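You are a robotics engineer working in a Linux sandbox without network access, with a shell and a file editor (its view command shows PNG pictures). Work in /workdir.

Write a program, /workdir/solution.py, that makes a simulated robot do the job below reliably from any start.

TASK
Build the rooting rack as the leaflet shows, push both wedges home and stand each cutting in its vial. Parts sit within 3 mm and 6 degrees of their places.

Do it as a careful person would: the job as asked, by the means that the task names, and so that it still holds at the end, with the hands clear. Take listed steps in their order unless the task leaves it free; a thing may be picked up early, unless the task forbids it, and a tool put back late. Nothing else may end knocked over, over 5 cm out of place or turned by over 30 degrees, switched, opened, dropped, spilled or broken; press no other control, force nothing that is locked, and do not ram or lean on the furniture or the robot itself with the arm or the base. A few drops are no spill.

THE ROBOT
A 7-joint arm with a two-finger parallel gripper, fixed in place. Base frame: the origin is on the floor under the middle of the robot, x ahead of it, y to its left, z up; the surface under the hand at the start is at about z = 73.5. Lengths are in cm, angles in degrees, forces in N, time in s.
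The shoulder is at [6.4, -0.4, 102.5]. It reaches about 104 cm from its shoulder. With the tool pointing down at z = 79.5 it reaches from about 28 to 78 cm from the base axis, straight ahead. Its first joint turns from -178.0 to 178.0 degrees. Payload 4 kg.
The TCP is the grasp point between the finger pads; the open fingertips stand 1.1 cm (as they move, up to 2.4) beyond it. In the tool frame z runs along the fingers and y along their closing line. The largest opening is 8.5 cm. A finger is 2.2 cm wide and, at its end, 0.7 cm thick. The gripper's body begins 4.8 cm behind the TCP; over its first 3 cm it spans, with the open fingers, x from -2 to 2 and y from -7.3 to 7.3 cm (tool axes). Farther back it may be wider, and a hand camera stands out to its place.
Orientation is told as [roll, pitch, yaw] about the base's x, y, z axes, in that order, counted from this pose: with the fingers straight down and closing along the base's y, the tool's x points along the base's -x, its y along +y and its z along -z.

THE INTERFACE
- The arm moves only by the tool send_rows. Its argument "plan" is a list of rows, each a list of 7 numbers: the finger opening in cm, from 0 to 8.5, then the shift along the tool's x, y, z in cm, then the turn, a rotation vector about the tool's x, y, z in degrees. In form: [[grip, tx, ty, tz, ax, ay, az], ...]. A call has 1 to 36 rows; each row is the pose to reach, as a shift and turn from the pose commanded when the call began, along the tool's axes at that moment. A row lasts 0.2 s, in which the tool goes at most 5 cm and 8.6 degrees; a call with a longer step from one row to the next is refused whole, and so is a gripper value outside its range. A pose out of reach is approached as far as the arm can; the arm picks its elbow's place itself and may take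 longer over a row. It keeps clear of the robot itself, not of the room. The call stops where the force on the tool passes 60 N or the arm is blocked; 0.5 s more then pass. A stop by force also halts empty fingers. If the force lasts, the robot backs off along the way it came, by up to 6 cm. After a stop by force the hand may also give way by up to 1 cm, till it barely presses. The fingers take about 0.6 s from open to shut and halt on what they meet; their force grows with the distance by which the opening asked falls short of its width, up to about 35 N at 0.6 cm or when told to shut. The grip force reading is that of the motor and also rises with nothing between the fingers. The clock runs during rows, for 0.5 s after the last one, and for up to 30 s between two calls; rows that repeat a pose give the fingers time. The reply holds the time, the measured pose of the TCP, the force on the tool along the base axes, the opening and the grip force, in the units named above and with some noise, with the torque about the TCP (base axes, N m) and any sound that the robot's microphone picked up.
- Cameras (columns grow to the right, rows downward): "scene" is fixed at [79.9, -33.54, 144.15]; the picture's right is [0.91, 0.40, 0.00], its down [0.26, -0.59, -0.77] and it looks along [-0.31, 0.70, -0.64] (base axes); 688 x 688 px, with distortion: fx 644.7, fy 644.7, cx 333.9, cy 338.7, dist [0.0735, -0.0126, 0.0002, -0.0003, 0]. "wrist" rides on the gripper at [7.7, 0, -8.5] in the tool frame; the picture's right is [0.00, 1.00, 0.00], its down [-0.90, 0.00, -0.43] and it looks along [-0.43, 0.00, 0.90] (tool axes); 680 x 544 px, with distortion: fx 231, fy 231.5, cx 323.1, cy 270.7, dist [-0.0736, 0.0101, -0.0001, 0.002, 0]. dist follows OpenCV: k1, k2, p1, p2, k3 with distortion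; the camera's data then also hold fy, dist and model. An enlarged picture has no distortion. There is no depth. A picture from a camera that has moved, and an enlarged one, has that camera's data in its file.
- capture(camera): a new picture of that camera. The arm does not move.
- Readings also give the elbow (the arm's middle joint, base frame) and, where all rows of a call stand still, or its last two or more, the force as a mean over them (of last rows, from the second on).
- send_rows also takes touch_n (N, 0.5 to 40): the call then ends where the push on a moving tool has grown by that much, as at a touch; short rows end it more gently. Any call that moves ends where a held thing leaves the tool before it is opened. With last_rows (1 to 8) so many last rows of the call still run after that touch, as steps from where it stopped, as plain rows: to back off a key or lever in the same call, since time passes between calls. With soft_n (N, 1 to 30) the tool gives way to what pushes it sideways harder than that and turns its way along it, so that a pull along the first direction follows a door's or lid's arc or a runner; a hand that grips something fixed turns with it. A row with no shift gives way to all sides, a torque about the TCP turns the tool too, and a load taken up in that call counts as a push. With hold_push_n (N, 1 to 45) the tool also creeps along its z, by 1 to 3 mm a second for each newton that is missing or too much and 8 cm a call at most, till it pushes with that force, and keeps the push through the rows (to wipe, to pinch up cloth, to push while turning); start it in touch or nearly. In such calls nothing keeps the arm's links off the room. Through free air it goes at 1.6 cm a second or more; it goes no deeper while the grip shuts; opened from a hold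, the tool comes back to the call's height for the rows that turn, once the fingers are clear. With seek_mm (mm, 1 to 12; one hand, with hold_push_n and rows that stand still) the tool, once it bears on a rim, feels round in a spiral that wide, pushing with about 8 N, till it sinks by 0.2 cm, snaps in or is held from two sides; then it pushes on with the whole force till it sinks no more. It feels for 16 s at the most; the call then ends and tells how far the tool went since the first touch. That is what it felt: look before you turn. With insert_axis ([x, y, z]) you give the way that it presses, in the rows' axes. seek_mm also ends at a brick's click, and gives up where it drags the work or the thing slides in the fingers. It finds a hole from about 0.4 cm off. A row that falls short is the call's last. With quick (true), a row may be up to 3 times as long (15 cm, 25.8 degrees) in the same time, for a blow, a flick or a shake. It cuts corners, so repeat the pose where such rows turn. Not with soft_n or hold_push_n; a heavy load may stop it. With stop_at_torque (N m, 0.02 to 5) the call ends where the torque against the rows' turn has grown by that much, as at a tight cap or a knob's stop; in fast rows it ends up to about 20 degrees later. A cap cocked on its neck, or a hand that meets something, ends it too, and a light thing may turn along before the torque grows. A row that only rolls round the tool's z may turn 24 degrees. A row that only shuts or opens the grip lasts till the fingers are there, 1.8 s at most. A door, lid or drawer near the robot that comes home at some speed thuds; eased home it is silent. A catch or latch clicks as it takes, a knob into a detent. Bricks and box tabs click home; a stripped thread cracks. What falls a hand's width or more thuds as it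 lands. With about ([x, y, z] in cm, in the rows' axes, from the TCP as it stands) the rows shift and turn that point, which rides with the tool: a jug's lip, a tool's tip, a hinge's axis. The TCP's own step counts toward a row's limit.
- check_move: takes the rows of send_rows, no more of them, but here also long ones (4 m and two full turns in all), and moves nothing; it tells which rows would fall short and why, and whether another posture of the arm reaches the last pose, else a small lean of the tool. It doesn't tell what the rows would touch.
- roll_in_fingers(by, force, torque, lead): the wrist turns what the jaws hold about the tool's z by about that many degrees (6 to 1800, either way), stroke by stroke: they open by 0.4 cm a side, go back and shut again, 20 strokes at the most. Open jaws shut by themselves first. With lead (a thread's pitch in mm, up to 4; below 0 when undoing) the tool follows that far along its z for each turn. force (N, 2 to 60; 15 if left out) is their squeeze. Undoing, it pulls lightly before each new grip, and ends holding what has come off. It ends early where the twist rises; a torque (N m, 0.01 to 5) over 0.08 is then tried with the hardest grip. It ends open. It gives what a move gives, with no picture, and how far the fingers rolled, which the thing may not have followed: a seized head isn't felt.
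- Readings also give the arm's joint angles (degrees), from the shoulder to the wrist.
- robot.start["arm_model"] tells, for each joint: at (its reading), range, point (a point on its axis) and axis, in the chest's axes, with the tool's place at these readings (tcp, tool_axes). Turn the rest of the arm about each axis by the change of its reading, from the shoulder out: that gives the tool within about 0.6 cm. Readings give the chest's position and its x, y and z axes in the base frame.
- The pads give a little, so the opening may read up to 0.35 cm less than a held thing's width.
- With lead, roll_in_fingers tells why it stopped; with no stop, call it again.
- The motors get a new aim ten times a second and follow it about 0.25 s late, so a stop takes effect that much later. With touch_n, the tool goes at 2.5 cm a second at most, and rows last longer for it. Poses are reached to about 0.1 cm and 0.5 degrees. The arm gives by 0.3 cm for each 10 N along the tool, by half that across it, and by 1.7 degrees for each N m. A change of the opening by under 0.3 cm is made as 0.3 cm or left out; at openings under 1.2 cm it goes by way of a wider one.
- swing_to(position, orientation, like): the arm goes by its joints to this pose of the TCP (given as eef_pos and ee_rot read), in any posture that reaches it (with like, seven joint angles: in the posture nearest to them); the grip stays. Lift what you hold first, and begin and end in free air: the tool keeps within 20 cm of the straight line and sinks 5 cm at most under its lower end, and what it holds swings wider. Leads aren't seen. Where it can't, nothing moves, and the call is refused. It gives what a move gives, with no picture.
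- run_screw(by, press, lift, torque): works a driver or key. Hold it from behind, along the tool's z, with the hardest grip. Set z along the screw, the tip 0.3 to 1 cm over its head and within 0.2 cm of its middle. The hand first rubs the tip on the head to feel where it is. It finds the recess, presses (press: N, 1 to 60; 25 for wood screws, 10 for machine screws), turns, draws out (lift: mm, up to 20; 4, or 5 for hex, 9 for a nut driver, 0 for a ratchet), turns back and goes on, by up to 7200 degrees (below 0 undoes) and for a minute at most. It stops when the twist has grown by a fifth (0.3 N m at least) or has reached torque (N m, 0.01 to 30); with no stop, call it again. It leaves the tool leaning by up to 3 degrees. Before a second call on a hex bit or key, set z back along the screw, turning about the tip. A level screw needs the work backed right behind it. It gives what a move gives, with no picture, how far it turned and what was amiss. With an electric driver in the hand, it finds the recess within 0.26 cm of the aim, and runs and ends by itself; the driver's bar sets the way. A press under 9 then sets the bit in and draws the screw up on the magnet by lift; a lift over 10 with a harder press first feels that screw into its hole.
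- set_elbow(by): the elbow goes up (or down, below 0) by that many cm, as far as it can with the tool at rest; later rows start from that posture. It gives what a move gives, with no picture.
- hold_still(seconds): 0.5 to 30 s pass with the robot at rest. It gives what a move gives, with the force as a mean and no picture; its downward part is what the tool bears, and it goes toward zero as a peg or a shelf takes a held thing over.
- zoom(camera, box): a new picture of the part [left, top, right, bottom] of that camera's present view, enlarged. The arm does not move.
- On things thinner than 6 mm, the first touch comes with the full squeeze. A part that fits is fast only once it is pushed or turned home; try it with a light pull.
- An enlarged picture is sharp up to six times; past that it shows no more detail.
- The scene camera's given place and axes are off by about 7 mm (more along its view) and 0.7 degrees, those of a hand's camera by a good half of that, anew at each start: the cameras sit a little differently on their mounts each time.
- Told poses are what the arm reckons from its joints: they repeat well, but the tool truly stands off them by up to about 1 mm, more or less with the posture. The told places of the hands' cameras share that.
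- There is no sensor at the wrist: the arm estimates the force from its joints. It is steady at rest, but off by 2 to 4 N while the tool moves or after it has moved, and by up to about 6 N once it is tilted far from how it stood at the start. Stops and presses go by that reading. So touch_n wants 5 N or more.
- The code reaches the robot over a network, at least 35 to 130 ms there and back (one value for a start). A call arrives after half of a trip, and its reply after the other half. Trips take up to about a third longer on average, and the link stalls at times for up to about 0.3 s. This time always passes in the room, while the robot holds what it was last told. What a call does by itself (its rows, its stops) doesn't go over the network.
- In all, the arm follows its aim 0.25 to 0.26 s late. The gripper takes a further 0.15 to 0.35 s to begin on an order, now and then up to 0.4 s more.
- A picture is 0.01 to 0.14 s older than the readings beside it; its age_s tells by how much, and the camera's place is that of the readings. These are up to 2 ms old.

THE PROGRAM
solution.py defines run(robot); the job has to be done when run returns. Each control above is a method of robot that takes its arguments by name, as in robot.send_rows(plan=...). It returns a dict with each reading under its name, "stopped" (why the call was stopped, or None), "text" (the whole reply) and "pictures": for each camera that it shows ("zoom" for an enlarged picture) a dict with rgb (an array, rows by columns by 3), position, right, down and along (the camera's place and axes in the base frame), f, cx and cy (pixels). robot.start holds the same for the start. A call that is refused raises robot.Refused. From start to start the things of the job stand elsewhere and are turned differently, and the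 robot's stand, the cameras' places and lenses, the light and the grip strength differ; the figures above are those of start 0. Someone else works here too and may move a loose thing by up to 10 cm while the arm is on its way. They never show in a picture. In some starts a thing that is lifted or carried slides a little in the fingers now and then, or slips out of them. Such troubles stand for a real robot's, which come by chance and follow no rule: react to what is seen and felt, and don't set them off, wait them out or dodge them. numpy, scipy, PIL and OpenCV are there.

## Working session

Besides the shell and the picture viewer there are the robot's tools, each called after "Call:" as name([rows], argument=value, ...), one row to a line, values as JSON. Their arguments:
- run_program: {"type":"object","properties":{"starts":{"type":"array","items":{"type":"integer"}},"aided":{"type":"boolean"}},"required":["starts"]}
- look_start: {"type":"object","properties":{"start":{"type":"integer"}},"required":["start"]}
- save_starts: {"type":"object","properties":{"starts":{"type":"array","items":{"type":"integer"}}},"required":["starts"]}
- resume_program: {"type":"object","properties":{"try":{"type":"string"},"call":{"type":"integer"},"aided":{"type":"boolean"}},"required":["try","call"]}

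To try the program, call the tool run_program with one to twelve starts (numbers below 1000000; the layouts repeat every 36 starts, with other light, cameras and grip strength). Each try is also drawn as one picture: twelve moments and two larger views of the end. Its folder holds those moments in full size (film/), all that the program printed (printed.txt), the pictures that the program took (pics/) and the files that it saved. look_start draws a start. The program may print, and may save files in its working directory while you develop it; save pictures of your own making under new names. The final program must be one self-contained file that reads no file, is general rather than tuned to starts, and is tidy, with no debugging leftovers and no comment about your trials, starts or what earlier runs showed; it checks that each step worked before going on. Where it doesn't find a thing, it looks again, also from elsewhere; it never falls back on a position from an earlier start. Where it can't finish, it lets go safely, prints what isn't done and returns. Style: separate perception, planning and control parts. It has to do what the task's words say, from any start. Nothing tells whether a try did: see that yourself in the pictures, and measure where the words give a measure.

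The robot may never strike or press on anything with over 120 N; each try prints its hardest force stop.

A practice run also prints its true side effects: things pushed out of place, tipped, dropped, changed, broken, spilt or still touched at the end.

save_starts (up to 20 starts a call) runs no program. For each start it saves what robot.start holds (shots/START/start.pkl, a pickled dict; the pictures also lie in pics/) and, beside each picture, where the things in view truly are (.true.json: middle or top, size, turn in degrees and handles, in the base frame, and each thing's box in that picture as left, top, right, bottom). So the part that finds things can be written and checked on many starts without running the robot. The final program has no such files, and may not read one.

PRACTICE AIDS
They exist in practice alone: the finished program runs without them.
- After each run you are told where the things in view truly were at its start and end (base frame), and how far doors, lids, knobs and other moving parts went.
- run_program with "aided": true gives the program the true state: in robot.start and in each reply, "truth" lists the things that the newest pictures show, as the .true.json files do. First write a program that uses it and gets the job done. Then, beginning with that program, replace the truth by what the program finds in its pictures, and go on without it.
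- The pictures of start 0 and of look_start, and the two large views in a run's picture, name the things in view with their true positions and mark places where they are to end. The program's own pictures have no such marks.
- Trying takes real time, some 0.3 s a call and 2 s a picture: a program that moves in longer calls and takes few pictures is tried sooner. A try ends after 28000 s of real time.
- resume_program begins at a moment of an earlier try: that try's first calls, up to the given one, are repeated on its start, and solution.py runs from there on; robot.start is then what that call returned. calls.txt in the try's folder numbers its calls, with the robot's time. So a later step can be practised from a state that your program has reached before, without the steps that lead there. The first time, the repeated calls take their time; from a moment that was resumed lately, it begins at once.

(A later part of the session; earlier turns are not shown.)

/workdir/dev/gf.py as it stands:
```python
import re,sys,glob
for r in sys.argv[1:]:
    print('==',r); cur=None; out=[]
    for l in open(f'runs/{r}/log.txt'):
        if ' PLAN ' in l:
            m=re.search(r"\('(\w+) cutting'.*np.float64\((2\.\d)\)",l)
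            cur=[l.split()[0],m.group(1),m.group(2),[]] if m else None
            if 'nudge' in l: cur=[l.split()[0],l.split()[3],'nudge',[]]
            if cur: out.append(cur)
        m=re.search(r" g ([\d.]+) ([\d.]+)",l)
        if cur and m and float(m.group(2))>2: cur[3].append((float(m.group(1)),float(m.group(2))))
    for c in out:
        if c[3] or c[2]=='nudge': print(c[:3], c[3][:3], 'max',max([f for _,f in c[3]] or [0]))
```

```bash
cd /workdir; for r in 031_start0 031_start9 031_start42 031_start3 031_start2; do echo == $r; grep -B3 "PRINT.*cutting.*\(slipped\|not gripped\|left the\)" runs/$r/log.txt | grep -v " fit \| share \|^--\| held \|STEP" | sed 's/  */ /g' | cut -c1-140 | head -24; done
```

```text
== 031_start0
#672 send_ n2 {'touch_n': 8.0} t918 [29.67 2.01 3.09] F [-0.7 -1.1 3.6] g 4.04 0.1 
#673 send_ n1 t919 [29.69 2. 3.12] F [-0.3 -2. 2.5] g 2.44 7.9 
#674 PRINT purple cutting: it slipped out of the fingers
#757 send_ n2 {'touch_n': 8.0} t1083 [29.8 0.33 3.09] F [-0.4 -2.4 0.9] g 4.08 0.2 
#758 send_ n1 t1084 [29.8 0.32 3.08] F [-0.5 -2.5 0.9] g 2.48 1.6 
#759 send_ n4 t1086 [29.78 0.26 4.58] F [-0.1 -0.8 -0.1] g 2.44 1.0 
#759 PRINT purple cutting: it slipped out of the fingers
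#799 send_ n6 {'touch_n': 8.0} t1171 [-17.73 -20. 5.28] F [-1.5 -2.1 0.8] g 2.44 2.3 
#800 send_ n10 {'touch_n': 6} t1173 [-17.75 -19.99 3.33] F [-1.2 -1.2 0.1] g 2.44 1.0 
#800 PRINT purple cutting: it slipped out of the fingers
#867 send_ n2 {'touch_n': 8.0} t1275 [-1.03 -9.75 3.03] F [-1.1 -2.5 0.9] g 4.12 0.1 
#868 send_ n1 t1276 [-1.03 -9.76 3.06] F [-1. -2.7 1.5] g 2.2 26.9 
#869 send_ n1 t1278 [-1.02 -9.76 3.05] F [-1.1 -2.5 0.8] g 4.12 0.2 
#869 PRINT green cutting: the green cutting was not gripped
#899 send_ n2 {'touch_n': 8.0} t1332 [-0.96 -9.81 2.94] F [-1.3 -0.8 2.5] g 4.12 0.1 
#900 send_ n1 t1333 [-0.96 -9.79 2.97] F [-1.1 -0.7 2.8] g 2.48 1.3 
#901 send_ n1 t1334 [-0.96 -9.79 2.97] F [-1.2 -0.9 2.6] g 4.08 0.0 
#901 PRINT green cutting: the green cutting was not gripped
#929 send_ n2 {'touch_n': 8.0} t1385 [-1.1 -9.44 3.11] F [ 1.3 -0.3 2.5] g 4.08 0.1 
#930 send_ n1 t1386 [-1.11 -9.43 3.1 ] F [ 1.3 -0.4 2.5] g 2.44 1.3 
#931 send_ n1 t1387 [-1.1 -9.44 3.1 ] F [ 1.2 -0.4 2.5] g 4.12 0.1 
#931 PRINT green cutting: the green cutting was not gripped
#960 send_ n2 {'touch_n': 8.0} t1439 [-0.89 -9.71 2.97] F [ 0.8 -2.9 1.8] g 4.12 0.0 
#961 send_ n1 t1440 [-0.88 -9.71 2.98] F [ 0.8 -2.8 2. ] g 2.48 1.2 
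== 031_start9
#700 send_ n2 {'touch_n': 8.0} t972 [37.43 -3.62 3.13] F [-2.2 1.7 -0.8] g 4.03 0.0 
#701 send_ n1 t974 [37.38 -3.57 3.15] F [ 1.7 1.7 -0.6] g 2.52 4.8 
#702 PRINT purple cutting: it slipped out of the fingers
#735 send_ n4 t1052 [37.27 -3.91 15.47] F [-2.2 1.3 -1.9] g 2.47 2.2 
#736 swing n0 t1058 [-17.65 0.93 24.52] F [-1.8 2.1 -0.2] g 2.47 1.9 
#737 PRINT purple cutting: it slipped out of the fingers
#767 send_ n2 {'touch_n': 8.0} t1127 [-38.61 -1.87 3.32] F [-2.1 1.6 1.6] g 4.08 0.1 
#768 send_ n1 t1128 [-38.6 -1.88 3.32] F [-2.1 1.7 1.6] g 2.52 2.5 
#769 send_ n4 t1130 [-38.55 -1.89 4.86] F [-1.6 0.8 -0.8] g 2.47 1.4 
#769 PRINT purple cutting: it slipped out of the fingers
#858 send_ n2 {'touch_n': 8.0} t1282 [ 14.03 -12. 3. ] F [-1.9 0.9 -0.8] g 4.11 0.1 
#859 send_ n1 t1284 [ 14.04 -11.99 3.03] F [-2. 1. -0.6] g 2.55 6.8 
#860 send_ n3 t1285 [ 14.04 -11.97 4.53] F [-0.6 0.7 -1.4] g 2.37 0.1 
#860 PRINT green cutting: it slipped out of the fingers
#909 send_ n2 t1368 [-2.07 -1.26 19.14] F [-2.9 1.5 -1.2] g 2.44 2.4 
#910 PRINT green cutting: it slipped out of the fingers
== 031_start42
#541 send_ n2 {'touch_n': 8.0} t820 [40.14 -5.91 3.02] F [3.5 1. 1.4] g 4.14 0.0 
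#542 send_ n1 t821 [40.01 -5.91 3.13] F [3.1 1.4 2.9] g 2.55 2.8 
#543 PRINT purple cutting: it slipped out of the fingers
== 031_start3
#446 send_ n2 {'touch_n': 8.0} t536 [ 25.3 -21.79 3.32] F [-0.1 -0.2 -0.3] g 4.05 0.0 
#447 send_ n1 t537 [ 25.29 -21.79 3.32] F [-0.1 -0.4 0.2] g 2.4 20.6 
#448 send_ n1 t538 [ 25.29 -21.79 3.32] F [-0.1 -0.3 -0.2] g 4.08 0.0 
#448 PRINT purple cutting: the purple cutting was not gripped
#477 send_ n1 t590 [ 25.24 -22.89 3.27] F [-0.4 0.1 -1.2] g 2.48 2.8 
#478 send_ n4 t591 [ 25.2 -22.82 4.81] F [ 0. -0.4 -1.3] g 2.45 1.6 
#479 send_ n4 t592 [ 25.22 -22.84 15.79] F [-1.3 0.2 -1.5] g 2.45 1.3 
#479 PRINT purple cutting: it slipped out of the fingers
== 031_start2
#497 send_ n2 {'touch_n': 8.0} t702 [24.5 10.14 2.57] F [ 0.4 -0.8 0.1] g 4.08 0.1 
#498 send_ n1 t703 [24.5 10.14 2.59] F [ 0.6 -0.8 0.4] g 2.4 8.1 
#499 send_ n1 t704 [24.51 10.14 2.6 ] F [ 0.7 -0.8 0.3] g 4.12 0.1 
#499 PRINT purple cutting: the purple cutting was not gripped
#557 send_ n2 {'touch_n': 8.0} t832 [25.76 10.16 2.46] F [ 1.8 -1.6 0.8] g 4.08 0.1 
#558 send_ n1 t833 [25.76 10.19 2.5 ] F [ 0.4 -1.6 0.8] g 2.4 0.8 
#559 send_ n1 t834 [25.75 10.19 2.5 ] F [ 0.4 -1.6 0.9] g 4.12 0.0 
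#559 PRINT purple cutting: the purple cutting was not gripped
#683 send_ n2 {'touch_n': 8.0} t1123 [25.66 11.37 2.37] F [ 0.4 -2.1 -0.8] g 4.08 0.0 
#700 send_ n2 {'touch_n': 8.0} t1154 [25.07 9.92 2.3 ] F [-0.6 -0.8 -1.1] g 4.12 0.1 
#701 send_ n1 t1155 [25.08 9.91 2.29] F [-0.9 -1.6 -2.1] g 2.48 0.6 
#702 send_ n1 t1156 [25.08 9.91 2.3 ] F [-0.9 -1.6 -1.9] g 4.15 0.1 
#702 PRINT purple cutting: the purple cutting was not gripped
#792 send_ n4 t1346 [23.15 12.93 3.98] F [-0.6 -1.3 -1.1] g 2.44 2.7 
#793 send_ n4 t1348 [23.19 12.86 15.85] F [-0.8 -1.5 -1.1] g 2.44 1.9 
#794 swing n0 t1350 [ 3.57 1.59 26.18] F [ 1.1 -1.2 -0.4] g 2.44 1.5 
#794 PRINT purple cutting: it slipped out of the fingers
#824 send_ n2 {'touch_n': 8.0} t1419 [10.85 -8.61 3.64] F [-0.8 -1.1 0.3] g 4.08 0.1 
#825 send_ n1 t1420 [10.85 -8.6 3.68] F [-0.9 -0.6 0.8] g 2.4 0.4 
#826 send_ n1 t1421 [10.85 -8.61 3.67] F [-0.6 -0.6 0.3] g 4.08 0.0 
#826 PRINT purple cutting: the purple cutting was not gripped
```

```bash
cd /workdir; s(){ dev/lg $1 $2 $3 | cut -c1-150; echo; }; s 031_start9 696 704; s 031_start9 856 862; s 031_start9 903 912; s 031_start0 668 676; s 031_start0 863 869; s 031_start42 538 545; s 031_start3 441 448; for r in 031_start4 031_start5 031_start7 031_start42 031_start9; do python3 dev/gf.py $r | grep -v nudge; done
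```

```text
#696 fit confirm CUTTING [695, 696] [ 0.05 -0. 0.03 0. -0.81 -0.47] s0.87 at [38.15 -3.9 1.51]
#696 fit confirm CUTTING [695, 696] [ 0.05 -0. 0.03 0. -0.81 -0.47] s0.87 at [38.14 -3.9 1.51]
#697 send_ n5 {'touch_n': 8.0} t971 [37.4 -3.58 5.54] F [-2.3 0.6 1.2] g 4.03 0.1 
#699 fit confirm CUTTING [698, 699] [ 0.01 -0.03 0.03 -0. -0.46 0.05] s0.85 at [38.14 -3.86 1.53]
#699 fit confirm CUTTING [698, 699] [ 0.01 -0.03 0.03 -0. -0.46 0.05] s0.84 at [38.14 -3.86 1.53]
#700 send_ n2 {'touch_n': 8.0} t972 [37.43 -3.62 3.13] F [-2.2 1.7 -0.8] g 4.03 0.0 
#701 send_ n1 t974 [37.38 -3.57 3.15] F [ 1.7 1.7 -0.6] g 2.52 4.8 
#702 send_ n3 t976 [37.43 -3.58 4.62] F [-0.4 1.9 0.7] g 2.39 0.0 stopped in row 3: the held thing left the tool; the commanded pose is 
#702 PRINT purple cutting: it slipped out of the fingers
#703 send_ n1 t977 [37.43 -3.58 4.61] F [-0.4 2.1 0.5] g 4.08 0.0 
#704 send_ n4 t978 [38.35 -3.96 7.49] F [-1.4 2. -0.9] g 4.08 0.0 

#857 fit confirm CUTTING [856, 857] [-0.03 0.03 -0.01 -0. 0.44 0.01] s0.77 at [ 11.58 -11.98 1.69]
#857 fit confirm CUTTING [856, 857] [-0.03 0.03 -0.01 -0. 0.43 0.02] s0.77 at [ 11.58 -11.98 1.69]
#858 send_ n2 {'touch_n': 8.0} t1282 [ 14.03 -12. 3. ] F [-1.9 0.9 -0.8] g 4.11 0.1 
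#859 send_ n1 t1284 [ 14.04 -11.99 3.03] F [-2. 1. -0.6] g 2.55 6.8 
#860 send_ n3 t1285 [ 14.04 -11.97 4.53] F [-0.6 0.7 -1.4] g 2.37 0.1 
#860 PRINT green cutting: it slipped out of the fingers
#861 send_ n1 t1286 [ 14.04 -11.97 4.53] F [-0.7 0.7 -1.5] g 4.16 0.0 
#862 send_ n4 t1288 [ 15.97 -11.98 6.96] F [ 0.2 0.2 -3.4] g 4.16 0.1 

#903 held CUTTING [900, 901, 903] [-0.01 0.01 -0.02 0. -0.02 0. ] s0.53 at [-3.22 -0.03 17.6 ]
#904 send_ n1 {'touch_n': 8.0} t1365 [-2.03 -1.21 19.89] F [-1.1 2.5 -3.5] g 2.44 2.5 
#908 held CUTTING [905, 906, 908] [ 0. 0.04 0. -0. -0.03 0. ] s0.49 at [-3.17 0.02 17.61]
#909 send_ n2 t1368 [-2.07 -1.26 19.14] F [-2.9 1.5 -1.2] g 2.44 2.4 
#910 send_ n27 {'touch_n': 6} t1374 [-2.15 -1.19 14.33] F [-1.2 1.3 -1.7] g 2.44 2.4 stopped in row 26: the held thing left the tool; the commanded po
#910 PRINT green cutting: it slipped out of the fingers
#911 send_ n1 t1375 [-2.15 -1.19 14.33] F [-1.3 1.4 -2.5] g 4.11 0.0 
#912 send_ n4 t1376 [-0.23 -2.98 15.85] F [-3.8 0.1 -2.4] g 4.11 0.1 

#668 fit confirm CUTTING [667, 668] [ 0.02 -0.01 0.04 -0. -1.75 -0.45] s0.68 at [28.09 3.71 1.54]
#668 fit confirm CUTTING [667, 668] [ 0.02 -0.01 0.04 -0. -1.76 -0.4 ] s0.68 at [28.09 3.71 1.54]
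#669 send_ n5 {'touch_n': 8.0} t916 [29.68 2.02 5.6 ] F [ 0.2 -1.5 2.5] g 4.04 0.1 
#671 fit confirm CUTTING [670, 671] [-0.06 0. -0.03 0. 0.3 0.12] s0.71 at [28.05 3.75 1.52]
#671 fit confirm CUTTING [670, 671] [-0.06 -0. -0.03 0. 0.31 0.07] s0.71 at [28.05 3.76 1.52]
#672 send_ n2 {'touch_n': 8.0} t918 [29.67 2.01 3.09] F [-0.7 -1.1 3.6] g 4.04 0.1 
#673 send_ n1 t919 [29.69 2. 3.12] F [-0.3 -2. 2.5] g 2.44 7.9 
#674 send_ n4 t920 [29.67 2. 4.2 ] F [-0.6 -1.2 0.6] g 2.4 0.0 stopped in row 4: the held thing left the tool; the commanded pose is 
#674 PRINT purple cutting: it slipped out of the fingers
#675 send_ n1 t921 [29.69 2.02 4.18] F [-0.6 -1.7 0.4] g 4.08 0.0 
#676 send_ n4 t922 [30.87 0.82 6.76] F [-0.5 -0.6 1.3] g 4.08 0.1 

#863 fit confirm CUTTING [862, 863] [-0.04 -0.04 0.06 -0. -0.07 -0.11] s0.77 at [-3.06 -8.44 1.66]
#863 fit confirm CUTTING [862, 863] [-0.04 -0.04 0.06 0. -0.07 -0.12] s0.77 at [-3.07 -8.44 1.66]
#864 send_ n5 {'touch_n': 8.0} t1273 [-1.01 -9.7 5.51] F [-1.3 -0.1 2.3] g 4.12 0.1 
#866 fit confirm CUTTING [865, 866] [-0.05 -0.03 -0.01 -0. 0.55 -0.14] s0.74 at [-3.12 -8.44 1.65]
#866 fit confirm CUTTING [865, 866] [-0.05 -0.03 -0.01 -0. 0.54 -0.14] s0.74 at [-3.12 -8.43 1.65]
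#867 send_ n2 {'touch_n': 8.0} t1275 [-1.03 -9.75 3.03] F [-1.1 -2.5 0.9] g 4.12 0.1 
#868 send_ n1 t1276 [-1.03 -9.76 3.06] F [-1. -2.7 1.5] g 2.2 26.9 
#869 send_ n1 t1278 [-1.02 -9.76 3.05] F [-1.1 -2.5 0.8] g 4.12 0.2 
#869 PRINT green cutting: the green cutting was not gripped

#538 send_ n5 {'touch_n': 8.0} t818 [40.04 -5.88 5.63] F [ 2.2 -0.5 2.3] g 4.14 0.0 
#540 fit confirm CUTTING [539, 540] [-0. 0. -0. 0. 0.68 0.02] s0.78 at [40.03 -3.46 1.6 ]
#540 fit confirm CUTTING [539, 540] [ 0. 0. -0.01 0. 0.66 -0. ] s0.77 at [40.03 -3.46 1.59]
#541 send_ n2 {'touch_n': 8.0} t820 [40.14 -5.91 3.02] F [3.5 1. 1.4] g 4.14 0.0 
#542 send_ n1 t821 [40.01 -5.91 3.13] F [3.1 1.4 2.9] g 2.55 2.8 
#543 send_ n4 t823 [40.01 -5.82 4.64] F [3.8 1.3 1.9] g 2.39 0.0 stopped in row 4: the held thing left the tool; the commanded pose is 
#543 PRINT purple cutting: it slipped out of the fingers
#544 send_ n1 t824 [40. -5.83 4.63] F [3.8 1.1 1.9] g 4.07 0.1 
#545 send_ n3 t825 [40.05 -7.53 7.15] F [3.3 3.5 1.5] g 4.07 0.1 

#442 fit confirm CUTTING [441, 442] [ 0.05 0.04 0.01 0. -1.48 -0.86] s0.75 at [ 27.11 -21.53 1.52]
#442 fit confirm CUTTING [441, 442] [ 0.05 0.04 0.01 0. -1.49 -0.86] s0.75 at [ 27.11 -21.53 1.52]
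#443 send_ n5 {'touch_n': 8.0} t534 [ 25.29 -21.83 5.8 ] F [-0.8 -0.3 -0.5] g 4.05 0.1 
#445 fit confirm CUTTING [444, 445] [ 0.01 0.01 0.01 -0. -0.2 0.22] s0.75 at [ 27.1 -21.53 1.53]
#445 fit confirm CUTTING [444, 445] [ 0.01 0.01 0.01 -0. -0.2 0.22] s0.75 at [ 27.1 -21.53 1.53]
#446 send_ n2 {'touch_n': 8.0} t536 [ 25.3 -21.79 3.32] F [-0.1 -0.2 -0.3] g 4.05 0.0 
#447 send_ n1 t537 [ 25.29 -21.79 3.32] F [-0.1 -0.4 0.2] g 2.4 20.6 
#448 send_ n1 t538 [ 25.29 -21.79 3.32] F [-0.1 -0.3 -0.2] g 4.08 0.0 
#448 PRINT purple cutting: the purple cutting was not gripped

== 031_start4
['#486', 'purple', '2.9'] [(2.49, 5.4), (2.49, 4.0), (2.49, 4.2)] max 5.4
['#522', 'green', '2.9'] [(2.52, 4.3), (2.52, 3.5), (2.52, 4.0)] max 4.3
['#558', 'red', '2.9'] [(2.52, 3.7), (2.52, 3.1), (2.52, 3.7)] max 3.7
['#580', 'red', '2.9'] [(2.52, 4.6), (2.52, 3.4), (2.52, 4.3)] max 4.6
['#616', 'yellow', '2.9'] [(2.52, 4.8), (2.52, 4.4), (2.52, 3.9)] max 4.8
== 031_start5
['#584', 'purple', '2.9'] [(2.6, 3.4), (2.57, 2.8), (2.57, 2.5)] max 3.4
['#620', 'green', '2.9'] [(2.64, 3.4), (2.6, 2.7), (2.6, 2.4)] max 3.4
['#657', 'red', '2.9'] [(2.57, 4.0), (2.52, 2.8), (2.52, 3.4)] max 4.0
['#680', 'red', '2.9'] [(2.6, 3.8), (2.57, 2.4), (2.57, 2.8)] max 3.8
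['#716', 'yellow', '2.9'] [(2.64, 3.7), (2.6, 2.3), (2.6, 2.5)] max 3.7
['#739', 'yellow', '2.9'] [(2.57, 4.1), (2.52, 3.3), (2.52, 3.1)] max 4.1
== 031_start7
['#448', 'purple', '2.9'] [(2.56, 4.2), (2.53, 3.0), (2.53, 2.7)] max 4.2
['#470', 'purple', '2.9'] [(2.56, 4.0), (2.53, 3.6), (2.53, 2.7)] max 4.0
['#508', 'green', '2.9'] [(2.56, 6.2), (2.53, 3.6), (2.53, 3.1)] max 6.2
['#544', 'red', '2.9'] [(2.56, 4.7), (2.53, 3.8), (2.53, 3.6)] max 4.7
['#567', 'red', '2.9'] [(2.53, 4.4), (2.53, 3.5), (2.53, 3.6)] max 4.4
['#626', 'yellow', '2.9'] [(2.56, 4.3), (2.53, 3.4), (2.53, 3.8)] max 4.3
== 031_start42
['#532', 'purple', '2.9'] [(2.55, 2.8)] max 2.8
['#565', 'purple', '2.9'] [(2.51, 3.7), (2.47, 2.9), (2.47, 3.5)] max 3.7
['#602', 'green', '2.9'] [(2.51, 4.0), (2.51, 3.5), (2.51, 3.7)] max 4.0
['#663', 'red', '2.9'] [(2.51, 3.2), (2.51, 3.7), (2.51, 3.5)] max 3.7
['#722', 'yellow', '2.9'] [(2.55, 3.1), (2.55, 2.8), (2.55, 3.3)] max 3.7
== 031_start9
['#181', 'green', '2.9'] [(2.55, 4.2), (2.52, 3.7), (2.52, 3.2)] max 4.2
['#691', 'purple', '2.9'] [(2.52, 4.8)] max 4.8
['#724', 'purple', '2.9'] [(2.52, 2.9), (2.47, 2.2)] max 2.9
['#759', 'purple', '2.9'] [(2.52, 2.5)] max 2.5
['#791', 'purple', '2.9'] [(2.52, 2.7), (2.47, 2.1), (2.47, 2.1)] max 2.7
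['#812', 'purple', '2.9'] [(2.44, 2.2), (2.39, 2.1), (2.39, 2.3)] max 2.3
['#848', 'green', '2.9'] [(2.55, 6.8)] max 6.8
['#884', 'green', '2.9'] [(2.52, 5.1), (2.44, 2.4), (2.44, 2.2)] max 5.1
['#954', 'red', '2.9'] [(2.52, 4.8), (2.47, 3.5), (2.47, 3.0)] max 4.8
['#990', 'yellow', '2.9'] [(2.52, 4.6), (2.52, 3.9), (2.52, 4.3)] max 4.6
```

```bash
cd /workdir && ls src dev exp && wc -l src/*.py && cat exp/g.py
```

```text
dev:
brief.sh
build.sh
cal10.pkl
common.py
ed.py
gf.py
hs.py
lg
log.py
m1.py
m2.py
m3.py
meas.py
mont.py
mv.py
py
show.py
show2.py
showlog.py
st.py
t1.py
t_b.py
t_board.py
t_cal.py
t_cork.py
t_dbg.py
t_find.py
t_h.py
t_h0.py
t_mv.py
t_plan.py
t_plan2.py
t_rack.py
t_s.py
t_sc.py
t_top.py
t_tour.py
t_v.py
t_v2.py
t_v3.py
t_w.py
t_w2.py
tab.py

exp:
e1.py
e2.py
e3.py
e4.py
e5.py
e6.py
e7.py
e8.py
e9.py
g.py
lib0.py
probe.py
r.py

src:
00_geometry.py
10_kit.py
12_kinds.py
20_fitting.py
22_board.py
24_finding.py
26_leaflet.py
30_kinematics.py
32_paths.py
34_transfers.py
40_control.py
50_scout.py
60_job.py
   227 src/00_geometry.py
   109 src/10_kit.py
   204 src/12_kinds.py
   170 src/20_fitting.py
    70 src/22_board.py
   184 src/24_finding.py
    44 src/26_leaflet.py
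    83 src/30_kinematics.py
    93 src/32_paths.py
   280 src/34_transfers.py
   139 src/40_control.py
   184 src/50_scout.py
   304 src/60_job.py
  2091 total

def main(robot):
    job = restore(robot, '/workdir/runs/029_start20/state403.pkl')
    arm, hand, pl, bench = job.arm, job.hand, job.planner, job.bench
    for colour, width, asked in (('purple', 2.4, 2.0), ('green', 2.4, 1.75), ('red', 2.9, 1.2), ('yellow', 2.9, 1.6)):
        part = bench.known(CUTTINGS[colour])[0]
        g, w, c = grasps_of(part.kind)
        q, cost = pl.stations(part.pose @ g, w, [part])
        k = np.argmin(np.where(w == width, cost + c, np.inf))
        try:
            hand.reach(part, g[k], width, q[k])
            arm.grip(asked); a = arm.width, arm.reading['grasp_force']
            arm.grip(asked); b = arm.width, arm.reading['grasp_force']
            t = arm.aim
            arm.glide(shift(1.5 * Z) @ t, 0.5); c = arm.width, arm.reading['grasp_force']
            job.scout.sight([part.points])
            arm.glide(t, 0.3)
            arm.grip(width + PLAY)
            print(colour, asked, a, b, c)
        except Setback as e:
            print(colour, e)
        hand.rise()
```

```bash
cd /workdir && cat src/60_job.py
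```

```text
# ==================================================================================================
# Control: picking, placing and fitting
# ==================================================================================================

TOUCH = 8.0     # N; a push that counts as a touch

# Where to aim after each miss: along the hand camera's line of sight, which it judges worst,
# and across it.
FEELERS = 0.12 * np.array([(0, 0), (0, 0), (1, 0), (-1, 0), (0, 1), (0, -1)])


def rocked(stroke):
    """Shifts along a stroke that go up and down through the play of a wedge in its slot.

    A wedge that rubs all the way drags the loose rack along.
    """
    rows = np.arange(29)
    heights = 0.1 * np.cos(np.pi * rows / 3) * np.minimum(1, (28 - rows) / 5)
    return np.outer(np.minimum(1, rows / 21), stroke) + np.outer(heights, Z)


def feed_path(entry):
    """The offsets from its goal that a part passes on its way into a seat."""
    length, out = norm(entry), unit(entry)
    to_go = [length + 0.3]
    if not out[2]:
        return to_go[0] * out + 0.05 * Z + rocked(-to_go[0] * out)
    while to_go[-1] > -0.08:
        is_free = 1.6 < to_go[-1] < length - 0.5
        to_go.append(max(-0.08, to_go[-1] - (0.4 if is_free else 0.12)))
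    return np.outer(to_go, out)


class Hand:
    """Carries out transfers, checking each step by sight and touch."""

    def __init__(self, arm, bench, scout, planner):
        self.arm, self.bench, self.scout, self.planner = arm, bench, scout, planner
        self.move = None            # the transfer whose part is in the fingers
        self.target = np.eye(4)     # the tool pose that the hand is making for

    @property
    def load(self):
        return [self.move.part] if self.move else []

    def points(self):
        """The hand and what it holds, in the tool frame."""
        held = [apply(inv(self.move.grasp), part.kind.shape.skin) for part in self.load]
        return np.vstack([hand_skin(round(self.arm.width, 1)), *held])

    def over(self, tool, posture):
        """The same pose, raised till hand and load are clear of everything loose, and its posture."""
        tool = shift(max(0, ABOVE_VIALS - apply(tool, self.points())[:, 2].min()) * Z) @ tool
        postures, reached = self.arm.kinematics.follow(tool[None], posture[None])
        return tool if reached[0] else self.arm.kinematics.forward(postures)[0][0], postures[0]

    def rise(self):
        self.arm.glide(self.over(self.arm.aim, self.arm.joints)[0], 3.0)

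    def go_over(self, tool, posture, offset=0 * Z):
        self.target = tool
        posture = self.over(shift(offset) @ tool, posture)[1]
        self.arm.travel(posture, self.points(), self.bench.obstacles(*self.load))

    def lower(self, tool):
        """Goes straight to a pose near things; nothing should be met on the way."""
        if self.arm.glide(tool, touch_n=TOUCH) or gap(self.arm.tool, tool)[0] > 0.5:
            raise Hindered("the hand was held up")

    def reach(self, part, grasp, width, posture):
        """Brings the hand to a pose given in a part's frame, looking at the part on the way."""
        def tool():
            if self.planner.room((part.pose @ grasp)[None], hand_sweep(width), [part])[0] < 0.06:
                raise Setback(f"no room for the fingers at the {part.kind.name}")
            return part.pose @ grasp

        self.arm.grip(width and width + PLAY)
        self.go_over(part.pose @ grasp, posture, 3.5 * Z)
        self.scout.check_around(self.scout.confirm(part), part)
        if self.arm.tool[2, 3] > tool()[2, 3] + 5:
            self.lower(shift(2.5 * Z) @ tool())
            self.scout.confirm(part)
        self.lower(tool())

    def nudge(self, push):
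        arm, part = self.arm, push.part
        self.reach(part, push.tool, 0, push.posture)
        arm.glide(shift(push.stroke) @ arm.aim, 0.3, touch_n=6)
        arm.glide(shift(-0.3 * unit(push.stroke)) @ arm.aim)
        part.pose = push.goal
        part.lose()
        self.rise()

    def pick(self, move):
        arm, part = self.arm, move.part
        self.reach(part, move.grasp, move.width, move.pick)
        arm.grip(max(0, move.width - part.kind.squeeze))
        if not (arm.feels_something and -0.3 < move.width - arm.width < 0.5):
            arm.grip(move.width + PLAY)
            part.lose()
            raise Hindered(f"the {part.kind.name} was not gripped")
        self.move, arm.gripping = move, True
        part.lose()
        arm.glide(shift(1.5 * Z) @ arm.aim, 0.5)
        self.rise()

    def let_go(self):
        arm, move, self.move = self.arm, self.move, None
        arm.grip(move.width + PLAY)
        arm.glide(arm.aim @ shift(0, 0, -3), 1.0)

    def replan(self):
        """Finds a way on with the grasp that the hand has, or else a way of putting the load down."""
        self.move = self.planner.onward(self.move) or self.planner.retreat(self.move) or self.move

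    def give_back(self, reason):
        self.move = self.planner.retreat(self.move) or self.move
        raise Setback(f"the {self.move.part.kind.name} {reason}")

    def adopt(self, grasp):
        """Takes over the grasp as it was measured, and plans anew if the load has slid."""
        move = self.move
        if grasp is None:
            self.scout.elusive.add(move.part)
            if move.seat:
                self.give_back("cannot be made out in the fingers")
            return
        (distance, angle), move.grasp = gap(move.grasp, grasp), grasp
        if distance > 0.5 or angle > 4:
            self.replan()
            raise Setback(f"the {move.part.kind.name} has slid in the fingers")

    def inspect(self):
        region = [apply(self.arm.tool @ inv(self.move.grasp), self.move.part.kind.shape.skin)]
        views = self.scout.sight(region) + self.scout.sight(region, "scene")[1:]
        self.adopt(self.scout.in_hand(views, self.move))

    def set_down(self):
        arm, move = self.arm, self.move
        self.go_over(move.goal @ move.grasp, move.place)
        self.inspect()
        self.lower(shift(2.0 * Z) @ move.goal @ move.grasp)
        arm.glide(move.goal @ move.grasp, 0.2, touch_n=6)
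        self.let_go()
        move.part.pose = move.goal
        self.rise()

    def gauge(self, place):
        """Looks at the load at its seat; gives the grasp, the way to go and the line of sight."""
        arm, move = self.arm, self.move
        views = self.scout.at_rack(move.seat, move.part, arm.tool @ inv(move.grasp))
        grasp = self.scout.in_hand(views, move)
        pose = inv(self.bench.base) @ arm.tool @ inv(move.grasp if grasp is None else grasp)
        return grasp, (pose - place)[:3, 3] @ unit(move.seat.entry), views[0].eye - arm.tool[:3, 3]

    def slide_in(self, place):
        """Feeds the load into its seat, by sight and till a touch."""
        arm, move, entry = self.arm, self.move, self.move.seat.entry
        length, out = norm(entry), unit(entry)

        def tool_at(offset):
            return self.bench.base @ shift(offset) @ place @ move.grasp

        self.lower(tool_at(entry + 0.8 * out + 0.25 * Z))
        grasp, _, sight = self.gauge(place)
        across = unit(np.cross(out, sight))
        for feeler in FEELERS:
            self.adopt(grasp)
            path = feed_path(entry) + feeler @ [np.cross(out, across), across]
            arm.glide(tool_at(path[0]), 0.5)
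            arm.trace(map(tool_at, path[1:]), touch_n=6)
            _, to_go, _ = self.gauge(place)
            if to_go < 0.6:
                return
            back = self.bench.base[:3, :3] @ out * max(1.5, length + 0.8 - to_go)
            arm.trace([shift(offset) @ arm.aim for offset in rocked(back)])
            grasp, to_go, _ = self.gauge(place)
            if not out[2] and to_go < length + 0.3:  # lifting a wedge that sticks would lift the rack
                return
        self.give_back("would not go in")

    def fit(self):
        """Takes the load to its seat and lets go of it there."""
        move, seat, part = self.move, self.move.seat, self.move.part
        place = inv(self.bench.base) @ move.goal
        part.hints = part.hints[0], move.goal
        self.go_over(move.goal @ move.grasp, move.place, seat.entry + Z)
        self.inspect()
        self.slide_in(place)
        self.let_go()
        self.scout.check_seated(seat, part, place)
        self.rise()

    def press_home(self, seat, part):
        """Squeezes a started wedge and its cheek together, which leaves the rack where it is."""
        arm, bench, plan = self.arm, self.bench, self.planner.pressing(seat, part)
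        if plan is None:
            raise Setback("no room for the fingers at the wedge")
        way = (part.pose - bench.base @ seat.pose)[:3, 3] * (1, 1, 0)
        arm.grip(LOCKED + norm(way) + PLAY)
        self.go_over(*plan)
        self.lower(shift(way / 2) @ plan[0])
        arm.glide(plan[0], 0.2)
        arm.grip(LOCKED - WEDGES.squeeze)
        is_home = -0.4 < arm.width - LOCKED < 0.1
        arm.grip(LOCKED + PLAY)
        self.rise()
        self.scout.check_seated(seat, part, seat.pose)
        if not is_home:
            raise Setback("the wedge did not go home")

    def recover(self, setback=None):
        """Gets the hand back into free air after a setback, and steers clear of the same again."""
        with suppress(Setback):
            if self.move and not self.arm.gripping:
                self.let_go()
            self.rise()
        if isinstance(setback, Hindered):
            self.planner.shunned.append(self.target)
            if self.move:
                self.replan()

    def withdraw(self):
        """Puts down whatever is in the fingers, and takes the hand well up."""
        for _ in range(4):
            with suppress(Setback):
                self.recover()
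                if self.move:
                    back = replace(self.move, goal=self.move.part.hints[0], place=self.move.pick)
                    self.move = self.planner.retreat(self.move) or back
                    self.set_down()
                self.go_over(self.arm.aim, self.arm.joints, 8 * Z)
                return


# ==================================================================================================
# The job
# ==================================================================================================

ATTEMPTS = 16   # transfers and setbacks that one seat may take


class Job:
    def __init__(self, robot):
        self.arm, self.bench, self.seats = Arm(robot), Bench(), []
        self.scout = Scout(self.arm, self.bench)
        self.planner = Planner(self.arm, self.bench)
        self.hand = Hand(self.arm, self.bench, self.scout, self.planner)
        self.unfound = []   # what the last search did not turn up

    def begin(self, seat):
        """Takes up the part that has to move next, or pushes it free."""
        bench = self.bench
        if bench.lost() != self.unfound or not bench.known(seat.kind):
            self.scout.search()
            self.unfound = bench.lost()
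        for part in bench.known(seat.kind):
            if seat.takes(bench.base, part.pose):
                if seat.kind is WEDGES:
                    self.hand.press_home(seat, part)
                return bench.accept(seat, part)
        move = self.planner.next_move(seat)
        if move is None:
            for part in bench.known(seat.kind):
                part.lose()
            raise Setback(f"no {seat.kind.name} is to be had")
        return self.hand.nudge(move) if isinstance(move, Nudge) else self.hand.pick(move)

    def step(self, seat):
        if not self.hand.move:
            self.begin(seat)
        if self.hand.move:
            self.hand.fit() if self.hand.move.seat else self.hand.set_down()

    def fill(self, seat):
        for _ in range(ATTEMPTS):
            try:
                self.step(seat)
            except Setback as setback:
                print(f"{seat.name}: {setback}")
                self.hand.recover(setback)
            if seat.part:
                return
        raise GiveUp(f"the {seat.name} could not be fitted")

    def run(self):
        try:
            self.seats = rack_seats(self.scout.survey())
            self.unfound = self.bench.lost()
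            for seat in self.seats:
                self.fill(seat)
        except (GiveUp, Setback, self.arm.robot.Refused) as reason:
            print(f"Giving up: {reason}.")
        finally:
            if self.seats:
                self.hand.withdraw()
        undone = [seat.name for seat in self.seats if not seat.part] if self.seats else ["everything"]
        print("Not done:", ", ".join(undone) or "nothing")


def run(robot):
    Job(robot).run()
```

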